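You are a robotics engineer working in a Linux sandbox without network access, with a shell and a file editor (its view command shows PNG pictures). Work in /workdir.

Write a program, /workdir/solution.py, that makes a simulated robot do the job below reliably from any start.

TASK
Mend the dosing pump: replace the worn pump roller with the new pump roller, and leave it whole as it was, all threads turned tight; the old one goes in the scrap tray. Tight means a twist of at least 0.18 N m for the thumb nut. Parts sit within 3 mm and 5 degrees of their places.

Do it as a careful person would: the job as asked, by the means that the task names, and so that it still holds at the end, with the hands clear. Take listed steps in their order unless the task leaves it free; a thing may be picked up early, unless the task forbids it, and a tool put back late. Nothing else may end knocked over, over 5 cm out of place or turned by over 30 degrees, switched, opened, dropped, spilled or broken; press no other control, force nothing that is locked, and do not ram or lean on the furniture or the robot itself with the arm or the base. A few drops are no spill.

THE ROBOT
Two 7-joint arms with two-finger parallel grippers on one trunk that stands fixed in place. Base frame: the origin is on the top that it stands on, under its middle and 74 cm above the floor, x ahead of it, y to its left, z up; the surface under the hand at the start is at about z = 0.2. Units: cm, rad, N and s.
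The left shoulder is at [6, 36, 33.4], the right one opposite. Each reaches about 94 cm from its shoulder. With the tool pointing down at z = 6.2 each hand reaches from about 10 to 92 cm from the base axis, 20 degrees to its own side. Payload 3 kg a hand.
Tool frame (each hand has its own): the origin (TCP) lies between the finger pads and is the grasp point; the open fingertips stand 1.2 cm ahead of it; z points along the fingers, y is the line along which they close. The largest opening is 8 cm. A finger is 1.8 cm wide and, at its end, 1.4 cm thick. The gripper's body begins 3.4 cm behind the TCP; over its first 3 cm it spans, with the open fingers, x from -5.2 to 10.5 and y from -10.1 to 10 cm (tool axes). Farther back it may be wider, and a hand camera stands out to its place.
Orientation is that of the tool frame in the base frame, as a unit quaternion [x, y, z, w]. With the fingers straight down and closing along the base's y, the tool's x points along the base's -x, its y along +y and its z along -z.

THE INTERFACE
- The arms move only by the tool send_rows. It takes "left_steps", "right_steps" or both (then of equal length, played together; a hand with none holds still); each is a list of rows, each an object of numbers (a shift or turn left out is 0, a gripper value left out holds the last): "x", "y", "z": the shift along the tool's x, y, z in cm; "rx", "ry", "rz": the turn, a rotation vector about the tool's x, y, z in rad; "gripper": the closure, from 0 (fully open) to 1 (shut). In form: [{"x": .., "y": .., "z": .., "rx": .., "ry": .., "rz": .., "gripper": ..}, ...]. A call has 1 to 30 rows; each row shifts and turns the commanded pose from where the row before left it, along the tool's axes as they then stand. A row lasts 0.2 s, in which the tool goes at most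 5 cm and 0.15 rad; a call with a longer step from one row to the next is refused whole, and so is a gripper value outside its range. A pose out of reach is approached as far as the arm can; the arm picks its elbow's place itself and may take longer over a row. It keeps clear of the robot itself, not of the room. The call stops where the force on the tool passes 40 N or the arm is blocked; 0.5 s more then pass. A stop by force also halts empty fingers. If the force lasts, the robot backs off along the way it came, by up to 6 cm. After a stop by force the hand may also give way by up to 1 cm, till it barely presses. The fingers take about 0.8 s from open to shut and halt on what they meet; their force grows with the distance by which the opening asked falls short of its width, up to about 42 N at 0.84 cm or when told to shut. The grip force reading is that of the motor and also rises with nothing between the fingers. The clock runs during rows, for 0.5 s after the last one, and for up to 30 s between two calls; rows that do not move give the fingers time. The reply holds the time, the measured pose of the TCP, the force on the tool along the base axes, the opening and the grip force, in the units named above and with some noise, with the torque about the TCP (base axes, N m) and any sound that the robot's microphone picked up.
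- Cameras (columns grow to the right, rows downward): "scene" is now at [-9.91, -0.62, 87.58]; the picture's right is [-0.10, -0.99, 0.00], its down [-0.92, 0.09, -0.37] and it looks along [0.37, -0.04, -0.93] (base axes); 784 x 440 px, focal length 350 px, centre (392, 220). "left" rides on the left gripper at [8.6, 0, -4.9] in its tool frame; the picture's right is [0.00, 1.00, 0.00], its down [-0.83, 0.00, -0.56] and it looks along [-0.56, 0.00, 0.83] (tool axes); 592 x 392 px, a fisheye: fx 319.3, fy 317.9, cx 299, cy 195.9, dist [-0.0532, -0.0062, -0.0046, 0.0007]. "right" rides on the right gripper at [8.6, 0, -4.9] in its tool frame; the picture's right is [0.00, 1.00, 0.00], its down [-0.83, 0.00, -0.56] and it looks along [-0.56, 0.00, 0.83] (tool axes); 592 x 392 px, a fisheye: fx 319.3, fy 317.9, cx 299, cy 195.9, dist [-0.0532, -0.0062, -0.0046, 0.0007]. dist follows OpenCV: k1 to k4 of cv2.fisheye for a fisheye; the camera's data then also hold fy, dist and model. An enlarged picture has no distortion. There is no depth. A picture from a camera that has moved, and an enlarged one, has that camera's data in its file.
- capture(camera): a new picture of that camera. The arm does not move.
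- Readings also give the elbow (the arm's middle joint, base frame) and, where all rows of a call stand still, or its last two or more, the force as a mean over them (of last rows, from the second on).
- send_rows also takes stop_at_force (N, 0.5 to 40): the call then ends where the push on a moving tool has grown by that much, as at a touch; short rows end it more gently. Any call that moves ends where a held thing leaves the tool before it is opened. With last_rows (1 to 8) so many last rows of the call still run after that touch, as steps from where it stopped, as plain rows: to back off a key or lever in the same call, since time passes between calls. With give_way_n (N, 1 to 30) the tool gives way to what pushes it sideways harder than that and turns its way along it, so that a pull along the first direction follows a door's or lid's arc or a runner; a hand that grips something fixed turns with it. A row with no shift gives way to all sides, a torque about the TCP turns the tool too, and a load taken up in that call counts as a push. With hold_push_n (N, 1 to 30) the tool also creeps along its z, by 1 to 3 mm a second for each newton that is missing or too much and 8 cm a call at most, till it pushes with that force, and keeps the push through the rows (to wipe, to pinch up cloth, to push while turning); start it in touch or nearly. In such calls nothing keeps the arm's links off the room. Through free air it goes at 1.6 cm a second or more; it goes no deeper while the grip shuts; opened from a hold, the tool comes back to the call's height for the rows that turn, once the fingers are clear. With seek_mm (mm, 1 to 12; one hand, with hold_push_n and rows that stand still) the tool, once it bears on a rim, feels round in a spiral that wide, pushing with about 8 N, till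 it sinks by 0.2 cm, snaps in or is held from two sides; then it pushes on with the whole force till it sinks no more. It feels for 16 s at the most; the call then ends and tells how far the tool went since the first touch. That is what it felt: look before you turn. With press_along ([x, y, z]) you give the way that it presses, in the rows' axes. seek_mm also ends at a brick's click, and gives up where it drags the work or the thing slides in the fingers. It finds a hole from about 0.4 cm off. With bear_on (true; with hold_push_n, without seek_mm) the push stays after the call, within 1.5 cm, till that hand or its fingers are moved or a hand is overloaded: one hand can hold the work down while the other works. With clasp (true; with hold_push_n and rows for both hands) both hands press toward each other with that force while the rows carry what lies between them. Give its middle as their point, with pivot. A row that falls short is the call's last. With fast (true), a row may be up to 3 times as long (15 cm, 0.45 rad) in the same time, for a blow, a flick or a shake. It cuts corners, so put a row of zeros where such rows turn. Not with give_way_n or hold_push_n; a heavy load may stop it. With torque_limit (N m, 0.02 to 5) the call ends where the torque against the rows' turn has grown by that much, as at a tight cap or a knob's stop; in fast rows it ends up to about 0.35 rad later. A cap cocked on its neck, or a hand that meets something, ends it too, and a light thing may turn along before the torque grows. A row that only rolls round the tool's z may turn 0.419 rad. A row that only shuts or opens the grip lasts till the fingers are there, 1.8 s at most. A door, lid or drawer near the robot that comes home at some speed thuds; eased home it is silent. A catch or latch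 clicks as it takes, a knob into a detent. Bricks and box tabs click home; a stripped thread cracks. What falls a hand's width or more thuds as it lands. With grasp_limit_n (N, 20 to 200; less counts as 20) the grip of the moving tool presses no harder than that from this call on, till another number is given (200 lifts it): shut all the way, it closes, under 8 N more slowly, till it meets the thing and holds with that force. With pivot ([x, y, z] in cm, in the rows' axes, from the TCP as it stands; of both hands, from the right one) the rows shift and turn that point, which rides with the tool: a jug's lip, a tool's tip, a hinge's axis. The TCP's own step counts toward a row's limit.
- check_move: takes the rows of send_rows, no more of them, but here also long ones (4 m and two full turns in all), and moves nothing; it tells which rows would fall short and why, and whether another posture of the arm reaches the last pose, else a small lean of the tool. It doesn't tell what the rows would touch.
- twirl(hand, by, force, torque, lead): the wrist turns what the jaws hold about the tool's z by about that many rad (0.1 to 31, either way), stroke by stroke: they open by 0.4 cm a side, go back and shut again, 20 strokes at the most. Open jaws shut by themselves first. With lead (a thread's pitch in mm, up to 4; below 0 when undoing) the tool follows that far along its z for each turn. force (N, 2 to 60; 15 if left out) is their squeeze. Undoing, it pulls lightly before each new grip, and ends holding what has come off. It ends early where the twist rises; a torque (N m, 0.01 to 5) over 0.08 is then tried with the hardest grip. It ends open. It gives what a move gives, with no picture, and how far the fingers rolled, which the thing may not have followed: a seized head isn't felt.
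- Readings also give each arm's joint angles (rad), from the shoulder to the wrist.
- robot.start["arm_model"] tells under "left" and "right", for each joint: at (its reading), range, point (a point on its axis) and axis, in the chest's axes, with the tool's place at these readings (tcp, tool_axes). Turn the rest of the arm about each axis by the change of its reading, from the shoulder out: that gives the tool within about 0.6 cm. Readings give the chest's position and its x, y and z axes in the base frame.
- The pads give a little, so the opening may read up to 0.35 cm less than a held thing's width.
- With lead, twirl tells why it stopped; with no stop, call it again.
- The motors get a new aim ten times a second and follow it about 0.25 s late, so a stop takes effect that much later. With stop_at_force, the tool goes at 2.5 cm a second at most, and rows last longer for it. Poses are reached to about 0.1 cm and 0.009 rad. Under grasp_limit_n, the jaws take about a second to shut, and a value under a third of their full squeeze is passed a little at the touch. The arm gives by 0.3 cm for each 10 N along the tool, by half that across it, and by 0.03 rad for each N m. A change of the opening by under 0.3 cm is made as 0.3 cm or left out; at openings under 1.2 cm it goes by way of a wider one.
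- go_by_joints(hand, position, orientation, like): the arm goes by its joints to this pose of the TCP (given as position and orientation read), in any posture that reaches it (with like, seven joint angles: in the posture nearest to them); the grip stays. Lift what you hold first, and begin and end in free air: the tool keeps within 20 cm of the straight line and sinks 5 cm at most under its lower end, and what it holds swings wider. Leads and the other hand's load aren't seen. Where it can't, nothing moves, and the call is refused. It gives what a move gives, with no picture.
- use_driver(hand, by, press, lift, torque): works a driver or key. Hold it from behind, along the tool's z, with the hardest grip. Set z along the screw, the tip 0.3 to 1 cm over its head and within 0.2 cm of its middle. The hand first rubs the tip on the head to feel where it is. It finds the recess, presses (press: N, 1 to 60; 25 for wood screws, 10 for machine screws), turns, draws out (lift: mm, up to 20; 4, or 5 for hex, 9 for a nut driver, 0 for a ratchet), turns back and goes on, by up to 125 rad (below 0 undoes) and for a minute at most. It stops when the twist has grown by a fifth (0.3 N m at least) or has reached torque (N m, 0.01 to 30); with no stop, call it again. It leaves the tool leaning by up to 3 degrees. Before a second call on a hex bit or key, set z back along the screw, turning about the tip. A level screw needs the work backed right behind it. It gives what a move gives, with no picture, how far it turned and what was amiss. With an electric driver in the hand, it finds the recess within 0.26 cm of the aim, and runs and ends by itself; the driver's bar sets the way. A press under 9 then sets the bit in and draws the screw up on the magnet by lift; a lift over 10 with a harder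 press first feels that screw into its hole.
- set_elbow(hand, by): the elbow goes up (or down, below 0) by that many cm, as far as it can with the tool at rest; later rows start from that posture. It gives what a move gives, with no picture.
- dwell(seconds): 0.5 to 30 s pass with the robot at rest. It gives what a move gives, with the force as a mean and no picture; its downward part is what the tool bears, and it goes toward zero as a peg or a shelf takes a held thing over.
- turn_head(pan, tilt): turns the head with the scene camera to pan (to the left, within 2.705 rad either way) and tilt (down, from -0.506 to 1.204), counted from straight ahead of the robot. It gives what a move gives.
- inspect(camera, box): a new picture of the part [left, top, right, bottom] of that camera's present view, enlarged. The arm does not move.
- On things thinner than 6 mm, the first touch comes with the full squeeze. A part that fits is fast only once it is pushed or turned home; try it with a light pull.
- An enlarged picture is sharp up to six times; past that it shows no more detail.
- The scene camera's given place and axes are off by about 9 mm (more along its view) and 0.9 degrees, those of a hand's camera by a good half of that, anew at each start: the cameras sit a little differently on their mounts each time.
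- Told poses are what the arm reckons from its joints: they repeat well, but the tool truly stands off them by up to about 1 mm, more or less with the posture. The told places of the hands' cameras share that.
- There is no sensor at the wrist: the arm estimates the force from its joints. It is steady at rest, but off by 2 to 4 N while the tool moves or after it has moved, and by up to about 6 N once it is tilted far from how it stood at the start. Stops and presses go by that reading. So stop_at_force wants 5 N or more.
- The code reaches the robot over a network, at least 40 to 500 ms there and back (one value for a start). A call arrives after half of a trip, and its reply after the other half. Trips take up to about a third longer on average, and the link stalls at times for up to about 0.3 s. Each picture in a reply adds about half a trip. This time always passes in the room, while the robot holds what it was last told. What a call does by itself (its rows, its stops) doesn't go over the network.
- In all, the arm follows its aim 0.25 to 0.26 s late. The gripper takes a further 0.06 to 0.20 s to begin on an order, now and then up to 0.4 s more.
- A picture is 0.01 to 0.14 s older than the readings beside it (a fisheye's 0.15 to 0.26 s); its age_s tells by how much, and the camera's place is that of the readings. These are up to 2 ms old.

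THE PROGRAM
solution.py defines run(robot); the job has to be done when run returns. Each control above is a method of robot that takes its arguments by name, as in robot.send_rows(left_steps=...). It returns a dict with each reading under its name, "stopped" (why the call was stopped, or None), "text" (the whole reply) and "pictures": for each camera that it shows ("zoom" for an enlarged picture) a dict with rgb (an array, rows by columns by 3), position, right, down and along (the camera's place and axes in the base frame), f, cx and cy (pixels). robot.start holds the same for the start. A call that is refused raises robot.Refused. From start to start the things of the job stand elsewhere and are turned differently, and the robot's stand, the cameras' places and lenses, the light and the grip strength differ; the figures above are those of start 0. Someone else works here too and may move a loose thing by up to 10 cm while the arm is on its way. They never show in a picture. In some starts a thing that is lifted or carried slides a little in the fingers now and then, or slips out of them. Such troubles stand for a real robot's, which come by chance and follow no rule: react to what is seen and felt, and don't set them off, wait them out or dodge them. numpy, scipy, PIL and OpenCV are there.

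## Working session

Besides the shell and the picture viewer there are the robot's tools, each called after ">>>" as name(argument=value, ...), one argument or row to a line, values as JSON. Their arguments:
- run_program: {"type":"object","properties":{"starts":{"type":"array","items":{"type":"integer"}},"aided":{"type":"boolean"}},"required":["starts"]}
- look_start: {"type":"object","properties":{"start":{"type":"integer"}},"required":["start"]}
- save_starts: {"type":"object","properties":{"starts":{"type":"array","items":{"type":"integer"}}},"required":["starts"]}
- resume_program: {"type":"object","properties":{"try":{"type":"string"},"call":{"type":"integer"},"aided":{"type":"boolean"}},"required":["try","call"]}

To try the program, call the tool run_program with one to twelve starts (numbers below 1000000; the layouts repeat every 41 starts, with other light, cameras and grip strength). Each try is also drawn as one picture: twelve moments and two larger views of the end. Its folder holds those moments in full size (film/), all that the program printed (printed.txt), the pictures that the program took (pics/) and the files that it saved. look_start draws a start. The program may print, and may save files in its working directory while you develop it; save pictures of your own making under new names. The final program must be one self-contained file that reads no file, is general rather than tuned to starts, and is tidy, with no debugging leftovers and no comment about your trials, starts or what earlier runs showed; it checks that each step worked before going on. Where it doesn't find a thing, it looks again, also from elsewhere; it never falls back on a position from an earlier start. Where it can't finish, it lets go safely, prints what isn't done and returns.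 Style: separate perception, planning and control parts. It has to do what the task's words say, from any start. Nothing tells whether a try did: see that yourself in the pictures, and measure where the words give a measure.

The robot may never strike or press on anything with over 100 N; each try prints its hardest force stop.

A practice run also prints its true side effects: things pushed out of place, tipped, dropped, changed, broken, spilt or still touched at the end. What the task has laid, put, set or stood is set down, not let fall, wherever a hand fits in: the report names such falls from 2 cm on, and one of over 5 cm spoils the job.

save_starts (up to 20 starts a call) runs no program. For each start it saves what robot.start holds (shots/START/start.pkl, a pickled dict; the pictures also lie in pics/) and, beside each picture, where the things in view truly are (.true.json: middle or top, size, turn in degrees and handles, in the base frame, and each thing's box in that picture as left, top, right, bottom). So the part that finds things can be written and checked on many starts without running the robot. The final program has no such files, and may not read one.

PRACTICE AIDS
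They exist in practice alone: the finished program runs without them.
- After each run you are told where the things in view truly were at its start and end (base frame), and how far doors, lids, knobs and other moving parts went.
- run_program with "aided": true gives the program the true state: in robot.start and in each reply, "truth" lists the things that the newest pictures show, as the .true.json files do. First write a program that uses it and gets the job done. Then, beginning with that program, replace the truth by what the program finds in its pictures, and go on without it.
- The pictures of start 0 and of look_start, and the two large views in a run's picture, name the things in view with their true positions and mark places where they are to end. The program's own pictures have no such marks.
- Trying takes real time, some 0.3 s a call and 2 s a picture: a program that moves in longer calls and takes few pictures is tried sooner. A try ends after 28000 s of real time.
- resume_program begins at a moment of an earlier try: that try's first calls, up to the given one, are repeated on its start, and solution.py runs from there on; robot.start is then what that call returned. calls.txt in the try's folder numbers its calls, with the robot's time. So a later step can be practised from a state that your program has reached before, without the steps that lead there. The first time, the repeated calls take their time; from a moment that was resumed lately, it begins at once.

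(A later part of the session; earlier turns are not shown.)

```bash
cd /workdir; sed -n '/Done: scrap the worn/,$p' runs/009_start0/out.txt | grep -v "\.pic" | sed 's/stopped in row/row/; s/; the commanded pose.*//; s/ q \[[^]]*\]//' | cut -c1-190 | head -64
```

```text
[660] SAY Done: scrap the worn roller.
[660] joint_way: 5 from [ 0.25  0.44  1.07  2.53  2.32 -0.54 -1.11] to [ 1.31  0.33  0.04  2.33 -0.03  0.47 -0.2 ] (pic 60, cpu 0.1)
[662]    .261 go_by_joints r 0 {} [23.25  0.9  10.45] F [ 0.1  0.7 -0.4] Mz -0.18 w 3.05   
[663]    .262 go_by_joints r 0 {} [22.65  9.79 14.46] F [0.6 0.  0.3] Mz -0.19 w 3.05   
[665]    .263 go_by_joints r 0 {} [20.12 15.61 14.16] F [ 1.1 -0.8  1. ] Mz 0.0 w 3.05   
[666]    .264 go_by_joints r 0 {} [17.11 16.84 12.11] F [ 0.9 -0.9  1.2] Mz 0.12 w 3.05   
[668]    .265 go_by_joints r 0 {} [17.04 14.61  9.46] F [0.4 0.4 0.4] Mz 0.07 w 3.05   
[673]    .269 send_rows r 11 {} [17.16 14.59  9.52] F [-0.4  0.1 -0.3] Mz -0.05 w 3.05   
[674] examine: new roller True sc 0.89 [17.14 14.61  1.24] lean 9.6 ERR [ 0.04  0.11 -0.06] truetilt 10 (pic 62, cpu 1.4)
[674] plan_pick: new roller right OntoSeat cost 3.7 slant -0 (pic 62, cpu 0.2)
[676]    .272 send_rows r 2 {} [17.16 14.59  9.53] F [-0.6  0.1 -0.5] Mz -0.04 w 3.05   
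[678]    .274 send_rows r 4 {} [17.01 14.61  5.53] F [-0.3 -1.1  0.4] Mz 0.14 w 3.05   
[679] confirm: new roller [ 0.1   0.01 -0.  ] sc 0.90 [17.23 14.62  1.24] lean 9.6 ERR [ 0.13  0.12 -0.06] truetilt 10 (pic 63, cpu 0.0)
[680]    .277 send_rows r 4 {'stop_at_force': 12.0} [16.99 14.56  4.01] F [ 0.  -0.3  1. ] Mz 0.11 w 3.05   
[681]    .278 send_rows r 1 {'stop_at_force': 12.0} [17.07 14.7   3.88] F [ 0.  -0.6  0.5] Mz -0.02 w 3.05   
[682]    .279 send_rows r 1 {'stop_at_force': 12.0} [16.99 14.57  3.99] F [ 0.4 -0.3 -1.1] Mz 0.04 w 3.05   
[684]    .280 send_rows r 4 {'stop_at_force': 12.0} [17.1  14.55  2.38] F [-0.4 -1.4 -0.5] Mz 0.07 w 3.05   
[684]    .281 send_rows r 1 {'stop_at_force': 12.0} [17.02 14.62  2.46] F [ 0.1 -1.1 -0.5] Mz 0.05 w 3.05   
[686]    .282 send_rows r 2 {'grasp_limit_n': 200} [17.01 14.63  2.4 ] F [ 0.  -1.  -0.8] Mz 0.03 w 1.89   
[687] check_load: new roller sc 0.88 held [0.01 0.01 2.25] 0.3 [17.18 14.65  1.26] lean 9.6 ERR [ 0.08  0.05 -0.04] truetilt 9 (pic 64, cpu 0.0)
[689]    .285 send_rows r 7 {'stop_at_force': 35} [16.98 14.65  5.62] F [ 0.2 -0.8 -1.5] Mz -0.1 w 1.89   
[690] check_load: new roller sc 0.88 held [0.12 0.04 2.18] -0.5 [17.05 14.69  4.52] lean 8.8 ERR [-0.05  0.09  0.02] truetilt 9 (pic 65, cpu 0.0)
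[690] joint_way: 6 from [ 1.72  0.45 -0.32  2.34 -0.07  0.33  1.41] to [ 1.87  0.3  -0.57  2.67 -2.47 -0.27  1.45] (pic 66, cpu 0.4)
[694]    .289 go_by_joints r 0 {} [31.15 21.18 17.54] F [ 0.2 -0.6 -0.7] Mz -0.06 w 1.89   
[696]    .290 go_by_joints r 0 {} [42.53 18.37 29.59] F [1.8 0.2 0. ] Mz 0.07 w 1.84   
[697]    .291 go_by_joints r 0 {} [29.11 12.73 17.9 ] F [0.7 2.  0.6] Mz 0.1 w 1.84   
[698]    .292 go_by_joints r 0 {} [18.06  1.24  9.85] F [ 0.3 -0.2 -0.5] Mz 0.0 w 1.84   
[700]    .293 go_by_joints r 0 {} [ 11.38 -13.47   6.5 ] F [ 0.5 -0.1  1.3] Mz -0.03 w 1.84   
[701]    .294 go_by_joints r 0 {} [  7.88 -10.36   5.6 ] F [ 1.2 -1.   0.2] Mz 0.0 w 1.84   
[702] check_load: new roller sc 0.77 held [0.08 0.02 2.17] -0.4 [  7.94 -10.44   4.49] lean 0.2 ERR [-0.06 -0.04  0.09] truetilt 1 (pic 67, cpu 0.1)
[704]    .297 send_rows r 5 {'stop_at_force': 12.0} [  7.92 -10.35   3.24] F [ 0.4 -0.7 -0.3] Mz 0.04 w 1.84   
[707]    .298 send_rows r 19 {'stop_at_force': 6.0} [  7.95 -10.39   2.38] F [ 0.6 -1.1  0.3] Mz 0.01 w 1.84  STOP row 11 (right hand): the force on the tool changed by as much as was asked
[708]    .299 send_rows r 2 {} [  7.94 -10.39   2.38] F [ 0.7 -0.9 -0.5] Mz 0.07 w 3.13   
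[710]    .300 send_rows r 7 {'stop_at_force': 35} [  7.94 -10.39   5.62] F [ 0.  -0.7 -1.1] Mz -0.14 w 3.13   
[712]    .302 send_rows r 1 {} [  7.98 -10.49   6.95] F [ 0.8 -0.8 -0.8] Mz -0.07 w 3.13   
[713] joint_way: 9 from [ 2.04  0.28 -0.71  2.67 -2.53 -0.32  1.55] to [ 2.19  0.28 -1.02  2.66 -2.51 -0.41 -2.55] (pic 68, cpu 0.2)
[715]    .305 go_by_joints r 0 {} [ 9.87 -8.21  8.79] F [ 0.7 -0.7  0. ] Mz -0.11 w 3.13   
[717]    .306 go_by_joints r 0 {} [12.12 -6.32 10.75] F [-0.3 -1.2  0.2] Mz -0.06 w 3.13   
[718]    .307 go_by_joints r 0 {} [14.36 -4.76 12.94] F [-1.1 -0.2  0.1] Mz -0.09 w 3.13   
[720]    .308 go_by_joints r 0 {} [16.82 -3.62 15.04] F [ 0.1 -0.1  0.5] Mz -0.05 w 3.13   
[722]    .309 go_by_joints r 0 {} [19.47 -2.8  17.21] F [-0.2 -0.7 -0.4] Mz -0.11 w 3.13   
[723]    .310 go_by_joints r 0 {} [22.19 -2.49 19.3 ] F [0.2 0.1 0.3] Mz -0.06 w 3.13   
[725]    .311 go_by_joints r 0 {} [24.97 -2.57 21.28] F [-0.3  0.3  0.3] Mz 0.0 w 3.13   
[726]    .312 go_by_joints r 0 {} [27.82 -3.13 23.19] F [-0.7 -0.1  0.1] Mz -0.11 w 3.13   
[728]    .313 go_by_joints r 0 {} [ 12.   -10.36   9.27] F [ 0.3 -0.7 -0.8] Mz -0.01 w 3.13   
[729] examine: new roller True sc 0.89 [  7.98 -10.34   1.14] lean 0.0 ERR [-0.02  0.06  0.04] truetilt 0 (pic 69, cpu 1.1)
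[729] plan_pick: new roller right OntoSeat cost 2.3 slant -0 (pic 69, cpu 0.2)
[731]    .316 send_rows r 2 {} [ 12.01 -10.36   9.26] F [ 0.5 -0.8 -0.7] Mz 0.03 w 3.13   
[731] joint_way: 7 from [ 2.11  0.26 -0.92  2.64 -2.59 -0.39 -2.45] to [ 1.92  0.31 -0.61  2.67 -2.45 -0.28  1.  ] (pic 69, cpu 0.2)
[732]    .317 go_by_joints r 0 {} [17.93 -8.74  9.79] F [-0.2 -1.3 -1. ] Mz 0.08 w 3.13   
[734]    .318 go_by_joints r 0 {} [24.21 -7.87 10.91] F [-0.7  0.3 -1. ] Mz -0.04 w 3.13   
[736]    .319 go_by_joints r 0 {} [20.86 -7.97  9.29] F [-0.1 -0.5 -0.5] Mz 0.03 w 3.13   
[737]    .320 go_by_joints r 0 {} [17.52 -8.25  7.96] F [ 0.6 -0.2 -0.3] Mz -0.04 w 3.13   
[739]    .321 go_by_joints r 0 {} [14.22 -8.73  6.94] F [ 0.6 -1.1  0.2] Mz 0.11 w 3.13   
[740]    .322 go_by_joints r 0 {} [11.03 -9.42  6.13] F [ 0.4 -0.9  0. ] Mz 0.01 w 3.13   
[742]    .323 go_by_joints r 0 {} [  7.99 -10.36   5.52] F [-0.5 -1.  -0.6] Mz -0.15 w 3.13   
[743] confirm: new roller [ 0.03 -0.    0.  ] sc 0.94 [  8.01 -10.35   1.14] lean 0.0 ERR [0.01 0.05 0.04] truetilt 0 (pic 70, cpu 0.0)
[744]    .326 send_rows r 4 {'stop_at_force': 12.0} [  7.95 -10.32   3.87] F [-0.2 -1.3  0. ] Mz -0.05 w 3.13   
[745]    .327 send_rows r 1 {'stop_at_force': 12.0} [  8.1  -10.4    3.89] F [ 0.  -1.3  0. ] Mz -0.02 w 3.13   
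[746]    .328 send_rows r 1 {'stop_at_force': 12.0} [  7.98 -10.31   3.76] F [ 0.3 -1.1  0.5] Mz -0.01 w 3.13   
[748]    .329 send_rows r 3 {'stop_at_force': 12.0} [  7.93 -10.32   2.37] F [ 0.9 -0.1  1.2] Mz 0.05 w 3.13   
[748]    .330 send_rows r 1 {'stop_at_force': 12.0} [  8.07 -10.38   2.35] F [0.4 0.1 0.9] Mz 0.04 w 3.13   
[749]    .331 send_rows r 1 {'stop_at_force': 12.0} [  8.03 -10.38   2.35] F [0.6 0.6 0.8] Mz 0.07 w 3.13   
[751]    .332 send_rows r 2 {'grasp_limit_n': 200} [  8.02 -10.37   2.34] F [1.  0.6 0.7] Mz 0.07 w 1.89   
```

```bash
cd /workdir; for s in 3 28; do grep -B3 -A2 REFUSED runs/009_start$s/out.txt | grep -v "\.pic" | sed -E 's/([0-9]\.[0-9][0-9])[0-9]+/\1/g' | cut -c1-290 | head -19; done
```

```text
[108]    .77 go_by_joints r 0 {} [28.53  6.4  22.3 ] F [-0.2 -0.3  0.5] Mz 0.24 w 8.0 q [-0.2  -0.36  1.3   2.54  0.94  0.63  0.09]   
[110]    .78 go_by_joints r 0 {} [25.22 15.18 26.62] F [-0.6 -2.4  0. ] Mz -0.04 w 8.0 q [ 0.29 -0.04  0.89  2.38  0.71  0.53 -0.05]   
[111]    .79 go_by_joints r 0 {} [22.18 21.19 18.05] F [ 0.1 -1.6  0. ] Mz 0.22 w 8.0 q [ 0.78  0.3   0.5   2.23  0.44  0.41 -0.16]   
[111]    REFUSED go_by_joints it found no way there; nothing moved {'hand': 'right', 'position': [17.89, 21.05, 9.39], 'orientation': [-0.70, 0.70, 1.83e-13, -2.40e-12], 'like': [1.35, 0.47, 0.01, 2.09, -0.01, 0.57, -0.19]}
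[114]    .82 send_rows r 6 {} [17.99 21.03  9.49] F [ 1.7 -0.8  0.4] Mz 0.06 w 8.0 q [ 1.11  0.48  0.25  2.1  -0.2   0.58 -0.06]   
--
[117]    .85 go_by_joints r 0 {} [18.   19.65 10.18] F [2.  0.  0.3] Mz 0.15 w 8.0 q [ 1.06  0.44  0.28  2.16 -0.2   0.55 -0.58]   
[119]    .86 go_by_joints r 0 {} [18.08 18.07 10.76] F [ 0.6  0.6 -0.4] Mz -0.01 w 8.0 q [ 1.06  0.38  0.28  2.24 -0.17  0.5  -1.12]   
[120]    .87 go_by_joints r 0 {} [18.19 16.54 11.29] F [ 1.5 -1.1 -0.2] Mz -0.05 w 8.0 q [ 1.02  0.34  0.3   2.3  -0.16  0.47 -1.65]   
[120]    REFUSED go_by_joints it found no way there; nothing moved {'hand': 'right', 'position': [17.74, 21.03, 9.39], 'orientation': [0.99, -0.13, -1.54e-12, 1.51e-12], 'like': [1.16, 0.47, 0.20, 2.09, -0.16, 0.58, -1.39]}
[120]    check_move: right hand would fall short: row 4 (row 4: the arm would meet the other arm; short by 0.4 cm and 0.01 rad; no clear posture reaches the last pose from here; it does with the tool turned by [0.24, -0
[120] SAY Trying again, as the right arm was stopped: it finds no way.
[120]    check_move: right hand would fall short: row 10 (row 10: the arm would meet the other arm; short by 0.6 cm and 0.01 rad; no clear posture reaches the last pose from here; it does with the tool turned by [0.26, 
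[120] joint_way: 1 from [ 1.02  0.34  0.3   2.3  -0.16  0.47 -1.65] to [ 1.5   0.47 -0.13  2.1   0.11  0.58 -1.85] (pic 24, cpu 0.0)
[120]    REFUSED go_by_joints it found no way there; nothing moved {'hand': 'right', 'position': [17.74, 21.03, 9.39], 'orientation': [1.0, -6.23e-13, -1.79e-12, 1.79e-12], 'like': [1.50, 0.47, -0.12, 2.09, 0.10, 0.57, -1.84]}
[120]    check_move: right hand would fall short: row 6 (row 6: the arm would meet the other arm; short by 0.4 cm and 0.0 rad; no clear posture reaches the last pose from here; it does with the tool turned by [0.26, 0.0,
[120] SAY Trying again, as the right arm was stopped: it finds no way.
[120]    check_move: right hand would fall short: row 17 (row 17: the arm would meet the other arm; short by 0.3 cm and 0.07 rad; no clear posture reaches the last pose from here; it does with the tool turned by [0.12, -
[120] joint_way: 2 from [ 1.02  0.34  0.3   2.3  -0.16  0.47 -1.65] to [ 1.32  0.47  0.05  2.1  -0.04  0.57 -0.7 ] (pic 24, cpu 0.0)
[39]    .16 go_by_joints l 0 {} [ 9.42 75.07 36.36] F [-0.3  0.5  0.4] Mz 0.12 w 8.0 q [-0.52 -0.72 -0.79  2.43 -0.54  1.35 -0.39]   
[41]    .17 go_by_joints l 0 {} [21.42 67.68 29.08] F [ 0.5 -0.4 -0.3] Mz 0.05 w 8.0 q [-0.01 -0.94 -0.97  2.62 -0.79  1.38 -0.24]   
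[42]    .18 go_by_joints l 0 {} [30.79 54.19 22.19] F [-0.6  0.4  0.5] Mz -0.12 w 8.0 q [ 0.44 -1.09 -1.1   2.83 -0.99  1.34 -0.12]   
[42]    REFUSED go_by_joints it found no way there; nothing moved {'hand': 'left', 'position': [32.36, 35.81, 17.40], 'orientation': [0.38, 0.92, -2.10e-09, -1.35e-09], 'like': [0.95, -1.36, -1.28, 3.01, -1.26, 1.40, 0.05]}
[42]    check_move: left hand would fall short: row 7 (row 7: the arm would meet the robot's body; short by 2.2 cm and 0.05 rad; no clear posture reaches the last pose from here; it does with the tool turned by [-0.19,
[42] SAY Trying again, as the left arm was stopped: it finds no way.
[42]    check_move: left hand would fall short: row 27, 28, 29 (row 27: the arm would meet the robot's body; short by 0.6 cm and 0.0 rad; no clear posture reaches the last pose from here; it does with the tool turned by 
[42] joint_way: 2 from [ 0.44 -1.09 -1.1   2.83 -0.99  1.34 -0.12] to [ 0.96 -1.36 -1.29  3.02 -1.26  1.39 -1.  ] (pic 2, cpu 0.0)
[44]    .22 go_by_joints l 0 {} [32.8 45.4 19.4] F [ 1.6 -0.2 -0.2] Mz 0.05 w 8.0 q [ 0.7  -1.21 -1.19  2.92 -1.11  1.35 -0.56]   
[44]    REFUSED go_by_joints it found no way there; nothing moved {'hand': 'left', 'position': [32.36, 35.81, 17.40], 'orientation': [0.79, 0.60, -2.52e-09, -1.12e-10], 'like': [0.95, -1.35, -1.28, 3.01, -1.26, 1.39, -0.99]}
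[44]    check_move: left hand would fall short: row 6 (row 6: the arm would meet the robot's body; short by 0.7 cm and 0.05 rad; no clear posture reaches the last pose from here; it does with the tool turned by [0.07, 0
[44] SAY Trying again, as the left arm was stopped: it finds no way.
[44]    check_move: left hand would fall short: row 30 (row 30: the arm would meet the robot's body; short by 1.3 cm and 0.0 rad; no clear posture reaches the last pose from here; it does with the tool turned by [-0.24,
[44] joint_way: 3 from [ 0.7  -1.21 -1.19  2.92 -1.11  1.35 -0.56] to [ 0.96 -1.38 -1.29  3.02 -1.27  1.42  1.1 ] (pic 2, cpu 0.0)
[44]    REFUSED go_by_joints it found no way there; nothing moved {'hand': 'left', 'position': [32.91, 42.25, 18.65], 'orientation': [0.30, 0.95, 0.00, -0.02], 'like': [0.78, -1.26, -1.22, 2.95, -1.16, 1.37, -0.00]}
[46]    .28 send_rows l 4 {} [32.99 42.25 18.65] F [ 0.   1.8 -0.7] Mz -0.01 w 8.0 q [ 0.72 -1.12 -1.16  2.96 -1.08  1.24 -0.06]   
[46]    REFUSED go_by_joints it found no way there; nothing moved {'hand': 'left', 'position': [32.79, 39.06, 17.97], 'orientation': [0.08, 0.99, 0.00, -0.01], 'like': [0.87, -1.32, -1.25, 2.98, -1.21, 1.39, 0.54]}
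[47]    .31 send_rows l 4 {} [32.67 39.05 18.1 ] F [ 0.2 -0.8  0.4] Mz 0.12 w 8.0 q [ 0.72 -1.05 -1.1   3.02 -1.05  1.12  0.43]   
[47]    REFUSED go_by_joints it found no way there; nothing moved {'hand': 'left', 'position': [32.36, 35.81, 17.40], 'orientation': [-0.13, 0.99, -1.14e-09, -2.20e-09], 'like': [0.96, -1.37, -1.29, 3.01, -1.27, 1.41, 1.10]}
```

```bash
cd /workdir; cat > dev/l.sh <<'E'
# log slice: sh dev/l.sh NNN_startS t0 t1 [grep -v pattern]
awk -F'[][]' -v a=$2 -v b=$3 '$2>=a && $2<=b' /workdir/runs/$1/out.txt | grep -vE "\.pic|${4:-go_by_joints [lr] }" | sed -E "s/stopped in row ([0-9]+) \([a-z]+ hand\): the force on the tool changed by as much as was asked.*/touch\1/; s/ q \[[^]]*\]//; s/send_rows //; s/'stop_at_force'/saf/; s/\{\} //; s/ +/ /g; s/, cpu [0-9.]+//" | cut -c1-${5:-170}
E
sh dev/l.sh 009_start0 752 900 | grep -v joint_way | head -75
```

```text
[752] check_load: new roller sc 0.77 held [-0.07 -0.07 2.31] -0.1 [ 7.99 -10.29 1.13] lean 0.6 ERR [-0.01 0.11 0.03] truetilt 0 (pic 71)
[754] .335 r 7 {saf: 35} [ 7.95 -10.3 5.56] F [-0.1 -1.1 -0.8] Mz -0.08 w 1.89 
[755] check_load: new roller sc 0.85 held [-0.05 -0.07 2.34] -0.6 [ 7.93 -10.23 4.3 ] lean 1.0 ERR [0.03 0.07 0. ] truetilt 0 (pic 72)
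[765] check_load: new roller sc 0.61 held [-0.03 -0.06 2.33] -0.3 [23.74 10.54 10.07] lean 0.5 ERR [ 0.04 -0.06 0.07] truetilt 1 (pic 73)
[766] .345 r 1 {saf: 12.0} [23.73 10.62 10.84] F [1. 0.9 0.2] Mz 0.18 w 1.89 
[768] check_load: new roller sc 0.59 held [ 0.02 -0.06 2.33] -0.4 [23.75 10.58 9.62] lean 0.3 ERR [-0.05 -0.02 0.02] truetilt 1 (pic 74)
[769] .348 r 1 {saf: 12.0} [23.74 10.62 10.58] F [ 0.9 0.1 -0.6] Mz 0.17 w 1.89 
[771] .349 r 29 {saf: 6.0} [23.77 10.57 9.89] F [-0.6 0.4 0. ] Mz 0.15 w 1.89 STOP touch9
[774] .350 r 5 {'hold_push_n': 15, 'seek_mm': 3} [23.77 10.5 8.13] F [-0.4 -0.7 0.4] Mz -0.01 w 1.86 STOP stopped in row 5 (right hand): it sank and bears again, or is he
[776] .351 r 2 [23.77 10.5 8.13] F [-0.2 -0.5 -0.3] Mz -0.01 w 3.08 
[778] .352 r 7 {saf: 35} [23.75 10.44 11.38] F [ 0.1 -1.3 -0.9] Mz 0.04 w 3.08 
[779] .354 r 2 [23.73 10.44 14.97] F [-0.6 -0.9 -0.9] Mz -0.03 w 3.08 
[784] .358 r 11 [27.1 12.44 15.14] F [-0.9 -0.4 -0.8] Mz -0.12 w 3.08 
[785] examine: new roller True sc 0.87 [27.11 8.64 6.89] lean 0.0 ERR [ 0.01 0.04 -0.01] truetilt 0 (pic 76)
[785] plan_pick: new roller right OntoSeat cost 2.1 slant -0 (pic 76)
[787] .361 r 2 [27.09 12.43 15.12] F [-1. -0.2 -0.6] Mz -0.13 w 3.08 
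[789] .363 r 6 [27.13 8.7 11.32] F [ 0.2 -0.8 0.8] Mz 0.05 w 3.08 
[790] confirm: new roller [0.02 0.04 0. ] sc 0.71 [27.13 8.69 6.89] lean 0.0 ERR [ 0.03 0.09 -0.01] truetilt 0 (pic 77)
[791] .366 r 4 {saf: 12.0} [27.08 8.68 9.51] F [ 0. -0.6 0.4] Mz -0.02 w 3.08 
[792] .367 r 1 {saf: 12.0} [27.22 8.69 9.63] F [-0.4 -0.7 0.1] Mz 0.02 w 3.08 
[793] .368 r 1 {saf: 12.0} [27.04 8.65 9.62] F [-0.5 -0.4 -0.8] Mz -0.01 w 3.08 
[795] .369 r 4 {saf: 12.0} [27.11 8.69 9.23] F [-0.8 -0.1 0.6] Mz 0.03 w 3.08 STOP touch4
[796] .370 r 2 [27.1 8.69 9.23] F [-0.7 -0.3 0.1] Mz 0.03 w 3.08 
[797] .371 r 5 {saf: 35} [27.1 8.64 11.3 ] F [ 0.4 -0.6 -0.8] Mz -0.1 w 3.08 
[797] SAY Trying again, as the right hand was stopped: touch4
[799] .373 r 5 [27.04 8.72 14.95] F [-0.3 -0.3 -1.2] Mz -0.02 w 3.08 
[804] .377 r 7 [23.82 10.52 15.12] F [ 1.1 -1.1 0. ] Mz -0.07 w 3.08 
[805] examine: new roller True sc 0.86 [27.07 8.64 6.92] lean 0.0 ERR [-0.03 0.04 0.02] truetilt 0 (pic 79)
[805] plan_pick: new roller right OntoSeat cost 2.1 slant -0 (pic 79)
[806] .380 r 2 [23.85 10.51 15.16] F [ 1.2 -1.1 0.3] Mz -0.11 w 3.08 
[808] .382 r 7 [27.12 8.62 11.35] F [ 0.6 -0.4 1. ] Mz 0.0 w 3.08 
[810] confirm: new roller [ 0.02 -0.01 0. ] sc 0.87 [27.1 8.63 6.92] lean 0.0 ERR [-0. 0.03 0.02] truetilt 0 (pic 80)
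[812] .385 r 4 {saf: 12.0} [27.09 8.65 9.56] F [ 0.9 -0.9 -0.5] Mz 0.13 w 3.08 
[812] .386 r 1 {saf: 12.0} [27.08 8.63 9.71] F [ 0.5 -1.3 -0.3] Mz -0.07 w 3.08 
[813] .387 r 1 {saf: 12.0} [27.06 8.63 9.55] F [ 0.1 -1.1 0.1] Mz -0.05 w 3.08 
[814] .388 r 3 {saf: 12.0} [27.09 8.72 9.2 ] F [ 1. -0.7 1.5] Mz 0.02 w 3.29 STOP touch3
[816] .389 r 2 [27.08 8.71 9.21] F [ 0.9 -0.4 1. ] Mz 0.01 w 3.29 
[817] .390 r 5 {saf: 35} [27.08 8.67 11.3 ] F [ 0.7 -1.6 -1.1] Mz -0.22 w 3.29 
[817] SAY Trying again, as the right hand was stopped: touch3
[819] .392 r 3 [27.05 8.59 15.02] F [-0.1 -0.9 -0.8] Mz -0.08 w 3.29 
[823] .396 r 7 [23.77 10.55 15.18] F [-0.1 -1.1 0.3] Mz 0.07 w 3.29 
[824] examine: new roller True sc 0.85 [27.11 8.63 6.89] lean 0.0 ERR [ 0.01 0.03 -0.01] truetilt 0 (pic 82)
[824] plan_pick: new roller right OntoSeat cost 2.2 slant -0 (pic 82)
[826] .399 r 2 [23.75 10.52 15.17] F [-0.4 -0.9 0.5] Mz 0.09 w 3.29 
[828] .401 r 9 [27.12 8.6 11.29] F [ 0.8 -1. 0.3] Mz 0.09 w 3.29 
[830] confirm: new roller [0.02 0.01 0. ] sc 0.88 [27.13 8.64 6.89] lean 0.0 ERR [ 0.03 0.04 -0.01] truetilt 0 (pic 83)
[831] .404 r 4 {saf: 12.0} [27.1 8.68 9.59] F [ 1.2 -1.1 0. ] Mz 0.15 w 3.29 
[832] .405 r 3 {saf: 12.0} [27.13 8.77 9.21] F [-0.2 -1.5 1.4] Mz 0.04 w 3.29 STOP touch3
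[834] .406 r 2 [27.17 8.67 9.23] F [-0.3 -1.3 0.5] Mz -0.04 w 3.29 
[835] .407 r 5 {saf: 35} [27.13 8.65 11.32] F [ 0.7 -1.2 -0.9] Mz -0.05 w 3.29 
[835] SAY Trying again, as the right hand was stopped: touch3
[837] .409 r 3 [27.07 8.65 14.99] F [ 0.3 -0.9 -1.6] Mz 0.0 w 3.29 
[841] .413 r 7 [23.77 10.47 15.02] F [ 0.6 -0.3 -1.1] Mz 0.05 w 3.29 
[842] examine: new roller True sc 0.87 [27.09 8.63 6.92] lean 0.0 ERR [-0.01 0.03 0.02] truetilt 0 (pic 85)
[842] plan_pick: new roller right OntoSeat cost 2.1 slant -0 (pic 85)
[844] .416 r 2 [23.77 10.46 15.04] F [ 0.5 -0.2 -1.1] Mz 0.05 w 3.29 
[847] .418 r 9 [27.16 8.63 11.41] F [-0.2 -0.5 -0.2] Mz 0.08 w 3.29 
[848] confirm: new roller [0. 0.01 0. ] sc 0.80 [27.09 8.64 6.92] lean 0.0 ERR [-0.01 0.04 0.02] truetilt 0 (pic 86)
[850] .421 r 4 {saf: 12.0} [27.12 8.58 9.53] F [ 0.8 -0.2 0.1] Mz 0.01 w 3.29 
[850] .422 r 1 {saf: 12.0} [27.07 8.69 9.68] F [ 0.3 -1.1 -0.6] Mz -0.08 w 3.29 
[851] .423 r 1 {saf: 12.0} [27.07 8.67 9.66] F [ 0.5 -1. -0.4] Mz -0.06 w 3.29 
[853] .424 r 4 {saf: 12.0} [27.13 8.69 9.21] F [ 0.1 -1.4 -0.2] Mz 0.07 w 3.29 STOP touch4
[854] .425 r 2 [27.13 8.68 9.22] F [ 0. -1.4 -0.1] Mz 0.06 w 3.29 
[855] .426 r 5 {saf: 35} [27.02 8.63 11.31] F [ 0.6 0.2 -1.3] Mz -0.07 w 3.29 
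[855] SAY Trying again, as the right hand was stopped: touch4
[857] .428 r 3 [27.18 8.58 14.98] F [ 0.2 -0.5 -1.2] Mz -0.12 w 3.29 
[861] .432 r 7 [23.72 10.4 15.18] F [ 0. -0.8 -0.3] Mz -0.05 w 3.29 
[862] examine: new roller True sc 0.86 [27.08 8.63 6.95] lean 0.0 ERR [-0.02 0.03 0.05] truetilt 0 (pic 88)
[862] plan_pick: new roller right OntoSeat cost 2.1 slant -0 (pic 88)
[864] .435 r 2 [23.73 10.4 15.19] F [ 0.1 -0.7 -0.3] Mz -0.06 w 3.29 
[866] .437 r 5 [27.1 8.7 11.39] F [-0.3 -0.4 0.3] Mz -0.07 w 3.29 
[867] confirm: new roller [0. 0.03 0. ] sc 0.92 [27.08 8.65 6.95] lean 0.0 ERR [-0.02 0.05 0.05] truetilt 0 (pic 89)
[868] .440 r 4 {saf: 12.0} [27.08 8.68 9.67] F [-0.7 -0.1 0.5] Mz 0.2 w 3.29 
[870] .441 r 4 {saf: 12.0} [27.08 8.7 8.21] F [-0.3 -0.6 0.9] Mz -0.01 w 3.29 
[871] .442 r 1 {saf: 12.0} [27.05 8.59 8.05] F [-0.4 -0.5 0.9] Mz 0.09 w 3.29 
```

```bash
cd /workdir; t=$(grep "Done: scrap" runs/009_start5/out.txt | tr -d '[]' | cut -d' ' -f1); sh dev/l.sh 009_start5 $((t+25)) 1300 | grep -vE "joint_way|plan_pick" | grep -E "STOP|seek|twirl|check_load|examine|SAY" | head -60
```

```text
[690] .278 r 4 {saf: 12.0} [ 53.62 -31.26 2.65] F [ 1.2 -1.4 -0.3] Mz 0.07 w 3.06 STOP touch4
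[693] SAY Trying again, as the right hand was stopped: touch4
[703] examine: new roller True sc 0.90 [ 53.62 -31.05 1.26] lean 0.0 ERR [-0.08 -0.05 -0.04] truetilt 0 (pic 63)
[718] check_load: new roller sc 0.81 held [-0.09 0.05 2.25] -0.5 [ 53.63 -30.99 1.31] lean 0.5 ERR [-0.07 0.01 0.01] truetilt 0 (pic 65)
[721] check_load: new roller sc 0.79 held [-0.06 0.07 2.25] -1.1 [ 53.56 -31. 4.55] lean 1.1 ERR [-0.04 -0. 0.05] truetilt 0 (pic 66)
[734] check_load: new roller sc 0.73 held [-0.02 0.04 2.21] -0.9 [ 51.76 -46.37 10.16] lean 0.2 ERR [ 0.06 -0.07 0.06] truetilt 1 (pic 67)
[737] check_load: new roller sc 0.78 held [-0.04 0.02 2.17] -0.9 [ 51.77 -46.43 9.6 ] lean 0.4 ERR [-0.03 -0.03 0.1 ] truetilt 1 (pic 68)
[746] .320 r 29 {saf: 6.0} [ 51.89 -46.37 8.08] F [ 1. -1.1 2.1] Mz 0.07 w 1.9 STOP touch27
[758] examine: new roller True sc 0.95 [ 51.75 -46.46 6.92] lean 0.0 ERR [-0.15 -0.06 0.02] truetilt 0 (pic 70)
[758] SAY Done: fit the new roller.
[772] examine: cover True sc 0.64 [ 54.66 -68.93 1.77] lean 0.0 ERR [-0.14 -0.03 -0.03] truetilt 0 yawerr -0.2 (pic 72)
[785] check_load: cover sc 0.39 held [-0.07 -0.02 3.35] -1.4 [ 54.7 -68.92 1.81] lean 1.5 ERR [-0.1 -0.02 0.01] truetilt 0 yawerr -0.5 (pic 74)
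[789] check_load: cover sc 0.41 held [-0.05 -0.01 3.35] -2.3 [ 54.77 -68.9 5.12] lean 2.4 ERR [-0.13 0. 0.02] truetilt 0 yawerr -0.6 (pic 75)
[794] check_load: cover sc 0.37 held [-0.07 -0.01 3.34] -2.6 [ 53.41 -44.87 11.76] lean 0.5 ERR [ 0.01 -0.07 0.06] truetilt 2 yawerr 0.0 (pic 76)
[797] check_load: cover sc 0.31 held [-0.07 -0.01 3.34] -2.6 [ 53.31 -44.86 10.79] lean 0.1 ERR [-0.09 -0.06 -0.01] truetilt 3 yawerr 0.0 (pic 77)
[804] .367 r 24 {saf: 6.0} [ 53.18 -45.08 10.16] F [ 0.8 -0.6 1.7] Mz 0.03 w 2.07 STOP touch23
[815] examine: cover True sc 0.65 [ 53.22 -44.92 8.59] lean 0.0 ERR [-0.08 -0.02 -0.01] truetilt 0 yawerr -0.0 (pic 79)
[815] SAY Done: put the cover back.
[825] examine: first thumb nut True sc 0.92 [ 47.25 -56.91 1.73] lean 0.0 ERR [-0.15 -0.01 -0.07] truetilt 0 (pic 81)
[836] check_load: first thumb nut sc 0.86 held [ 0.13 -0. 3.06] -0.9 [ 47.26 -56.88 1.79] lean 0.9 ERR [-0.04 0.02 -0.01] truetilt 0 (pic 83)
[839] check_load: first thumb nut sc 0.76 held [0.14 0.02 3.07] -0.3 [ 47.18 -56.88 4.95] lean 0.3 ERR [-0.12 0.02 0.05] truetilt 0 (pic 84)
[844] check_load: first thumb nut sc 0.87 held [0.07 0.04 3.06] -0.7 [ 48.92 -40.57 12.23] lean 0.4 ERR [-0.08 0.03 0.03] truetilt 0 (pic 85)
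[847] check_load: first thumb nut sc 0.84 held [0.08 0.05 3.07] -0.4 [ 49.04 -40.64 10.78] lean 0.2 ERR [-0.16 -0.04 -0.02] truetilt 0 (pic 86)
[851] .407 r 19 {saf: 6.0} [ 49.08 -40.59 11.01] F [ 1.7 -0.5 0.6] Mz 0.15 w 2.48 STOP touch10
[917] .408 twirl r 0 {'by': 18.85, 'force': 25, 'lead': 1.0, 'torque': 0.3} [ 49.15 -40.69 10.8 ] F [ 1.4 -1.2 -0.1] Mz 0.04 w 3.91 18.85 
[983] .411 twirl r 0 {'by': 18.85, 'force': 25, 'lead': 1.0, 'torque': 0.3} [ 49.14 -40.64 10.26] F [ 0.8 -0.9 0.5] Mz 0.08 w 3.91 16.581 
[1009] .413 twirl r 0 {'by': 18.85, 'force': 25, 'lead': 1.0, 'torque': 0.3} [ 49.19 -40.71 10.39] F [ 0.2 -1.1 0.2] Mz 0.03 w 3.98 2.339 STOP the twist at the wrist rose
[1019] examine: first thumb nut True sc 0.93 [ 49.08 -40.67 9.04] lean 0.0 ERR [-0.12 -0.07 -0.06] truetilt 0 (pic 88)
[1030] examine: second thumb nut True sc 0.92 [ 68.38 -49.37 1.96] lean 0.0 ERR [-0.12 -0.07 -0.04] truetilt 0 (pic 90)
[1043] check_load: second thumb nut sc 0.83 held [-0.04 -0.02 3.07] 0.1 [ 68.35 -49.37 2. ] lean 0.0 ERR [-0.05 0.03 0. ] truetilt 0 (pic 92)
[1046] check_load: second thumb nut sc 0.86 held [0. 0.02 3.07] -0.1 [ 68.33 -49.39 5.2 ] lean 0.2 ERR [-0.07 -0.09 0. ] truetilt 0 (pic 93)
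[1051] check_load: second thumb nut sc 0.75 held [0.01 0.04 3.06] -0.3 [ 57.55 -49.11 12.37] lean 0.2 ERR [-0.05 -0.01 0.07] truetilt 0 (pic 94)
[1054] check_load: second thumb nut sc 0.79 held [0.01 0.04 3.09] -0.8 [ 57.51 -49.13 10.8 ] lean 0.7 ERR [-0.09 -0.03 -0. ] truetilt 0 (pic 95)
[1058] .455 r 19 {saf: 6.0} [ 57.57 -49.14 10.99] F [ 1.5 -1.8 1.8] Mz 0.08 w 2.45 STOP touch10
[1122] .456 twirl r 0 {'by': 18.85, 'force': 25, 'lead': 1.0, 'torque': 0.3} [ 57.59 -49.15 10.87] F [ 2.2 -0.6 0.4] Mz 0.09 w 3.88 18.85 
[1190] .458 twirl r 0 {'by': 18.85, 'force': 25, 'lead': 1.0, 'torque': 0.3} [ 57.66 -49.19 10.59] F [ 1.8 -1.1 0.9] Mz 0.04 w 3.88 17.628 
[1216] .461 twirl r 0 {'by': 18.85, 'force': 25, 'lead': 1.0, 'torque': 0.3} [ 57.63 -49.19 10.38] F [ 1.2 -1.3 1.4] Mz 0.11 w 3.88 1.117 STOP the twist at the wrist rose
[1226] examine: second thumb nut True sc 0.94 [ 57.57 -49.16 9.03] lean 0.0 ERR [-0.03 -0.06 -0.07] truetilt 0 (pic 97)
[1226] SAY Done: screw the nuts tight.
```

```bash
cd /workdir; sh dev/l.sh 009_start5 672 692 | head -12; grep -h "^\[690\].*278" runs/009_start5/out.txt | grep -o "q \[[^]]*\]"; grep " l [0-9]" runs/009_start3/out.txt | tail -1 | grep -o "q \[[^]]*\]"; grep " r [0-9]" runs/009_start28/out.txt | tail -1 | grep -o "q \[[^]]*\]"; grep -m3 "fall short" runs/009_start3/calls.txt runs/009_start28/calls.txt | cut -c1-600; head -c 600 runs/009_start3/calls.txt; sh dev/l.sh 009_start0 280 340 | grep -vE "joint_way" | head -24
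```

```text
[673] .267 r 9 [ 53.53 -31.03 9.47] F [ 1.2 -1.2 -0.7] Mz -0.06 w 3.06 
[674] examine: new roller True sc 0.91 [ 53.61 -31.03 1.28] lean 0.0 ERR [-0.09 -0.03 -0.02] truetilt 0 (pic 60)
[674] plan_pick: new roller right OntoSeat none (pic 60)
[674] plan_pick: new roller right Aside cost 6.6 slant 20 (pic 60)
[677] .270 r 2 [ 53.54 -31.01 9.48] F [ 1.5 -1.2 -0.5] Mz -0.06 w 3.06 
[684] .272 r 28 [ 53.55 -31.23 4.98] F [ 0.2 -2.7 0.7] Mz 0.17 w 3.06 
[685] confirm: new roller [ 0.01 -0.06 0. ] sc 0.92 [ 53.62 -31.09 1.28] lean 0.0 ERR [-0.08 -0.09 -0.02] truetilt 0 (pic 61)
[686] .275 r 4 {saf: 12.0} [ 53.65 -31.28 3.41] F [ 0.2 -1.2 0.9] Mz 0.13 w 3.06 
[687] .276 r 1 {saf: 12.0} [ 53.6 -31.35 3.25] F [ 0.2 -0.9 0.7] Mz 0.03 w 3.06 
[688] .277 r 1 {saf: 12.0} [ 53.6 -31.25 3.37] F [-0.1 -1.6 0.1] Mz 0.13 w 3.06 
[690] .278 r 4 {saf: 12.0} [ 53.62 -31.26 2.65] F [ 1.2 -1.4 -0.3] Mz 0.07 w 3.06 STOP touch4
[691] .279 r 2 [ 53.61 -31.26 2.66] F [ 1.5 -0.6 1. ] Mz 0.07 w 3.06 
q [0.01 0.46 0.09 2.38 0.94 0.36 0.9 ]
q [-0.67 -0.46 -0.5   2.24 -0.23  1.32 -0.6 ]
q [-0.83 -0.4  -0.03  2.25 -0.01  1.28 -0.79]
1 1.6 s inspect
2 2.1 s check_move
3 6.0 s send_rows
4 7.5 s turn_head
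5 8.7 s dwell
6 8.9 s capture
7 15.2 s check_move
8 21.2 s send_rows
9 22.4 s dwell
10 22.6 s capture
11 23.0 s check_move
12 25.9 s send_rows
13 27.1 s dwell
14 27.3 s capture
15 27.6 s check_move
16 32.5 s send_rows
17 33.7 s dwell
18 33.9 s capture
19 34.2 s check_move
20 36.1 s send_rows
21 37.3 s dwell
22 37.4 s capture
23 37.8 s check_move
24 44.5 s send_rows
25 47.0 s send_rows
26 48.1 s dwell
27 48.3 s capture
28 52.2 s dwell
29 52.3 s capture
30 52.7 s inspect
31 53.0 s inspect
32 53.3 s inspect
33 53.6 s inspect
3[280] sightings: first thumb nut at [33.7 26. 0.2] 0.56[23.7 21.5 1.4] 0.25[25.7 23. 2. ] (pic 20)
[284] .87 r 6 [23.71 21.55 9.79] F [ 0.2 -0.1 0. ] Mz -0.05 w 3.7 
[289] .91 r 11 [23.73 21.58 9.85] F [-0.2 -1. -0.2] Mz -0.16 w 3.7 
[290] examine: first thumb nut True sc 0.92 [23.79 21.6 1.46] lean 82.6 ERR [-0.01 0.1 0.06] truetilt 83 (pic 22)
[294] .95 r 13 [26.02 4.48 17.89] F [-0.6 -0.3 -0.4] Mz -0.04 w 3.7 
[299] .99 r 11 [26.01 4.48 17.99] F [-0.5 -0.3 1. ] Mz -0.12 w 3.7 
[300] examine: second thumb nut True sc 0.94 [25.97 4.55 9.07] lean 0.0 ERR [-0.03 0.05 -0.03] truetilt 0 (pic 24)
[300] plan_pick: second thumb nut right Aside cost 0.8 slant -0 (pic 24)
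[302] .102 r 2 [25.99 4.49 17.97] F [-0.3 -0.2 1. ] Mz -0.14 w 3.7 
[306] .104 r 18 [26. 4.49 13.59] F [-0.3 -0.5 0.8] Mz -0.08 w 3.7 
[308] confirm: second thumb nut [0.02 0.03 0. ] sc 0.92 [25.98 4.58 9.07] lean 0.0 ERR [-0.02 0.08 -0.03] truetilt 0 (pic 25)
[309] .107 r 4 {saf: 12.0} [26. 4.59 11.91] F [ 0. -1.3 0.7] Mz 0.1 w 3.7 
[311] .108 r 4 {saf: 12.0} [25.97 4.56 10.31] F [ 0.3 -1.3 0.5] Mz 0.14 w 3.7 
[312] .109 r 1 {saf: 12.0} [26.08 4.57 10.47] F [ 0.2 -1.3 0.5] Mz -0.04 w 3.7 
[312] .110 r 1 {saf: 12.0} [25.91 4.62 10.3 ] F [ 0.3 -0.7 -0.4] Mz 0.04 w 3.7 
```

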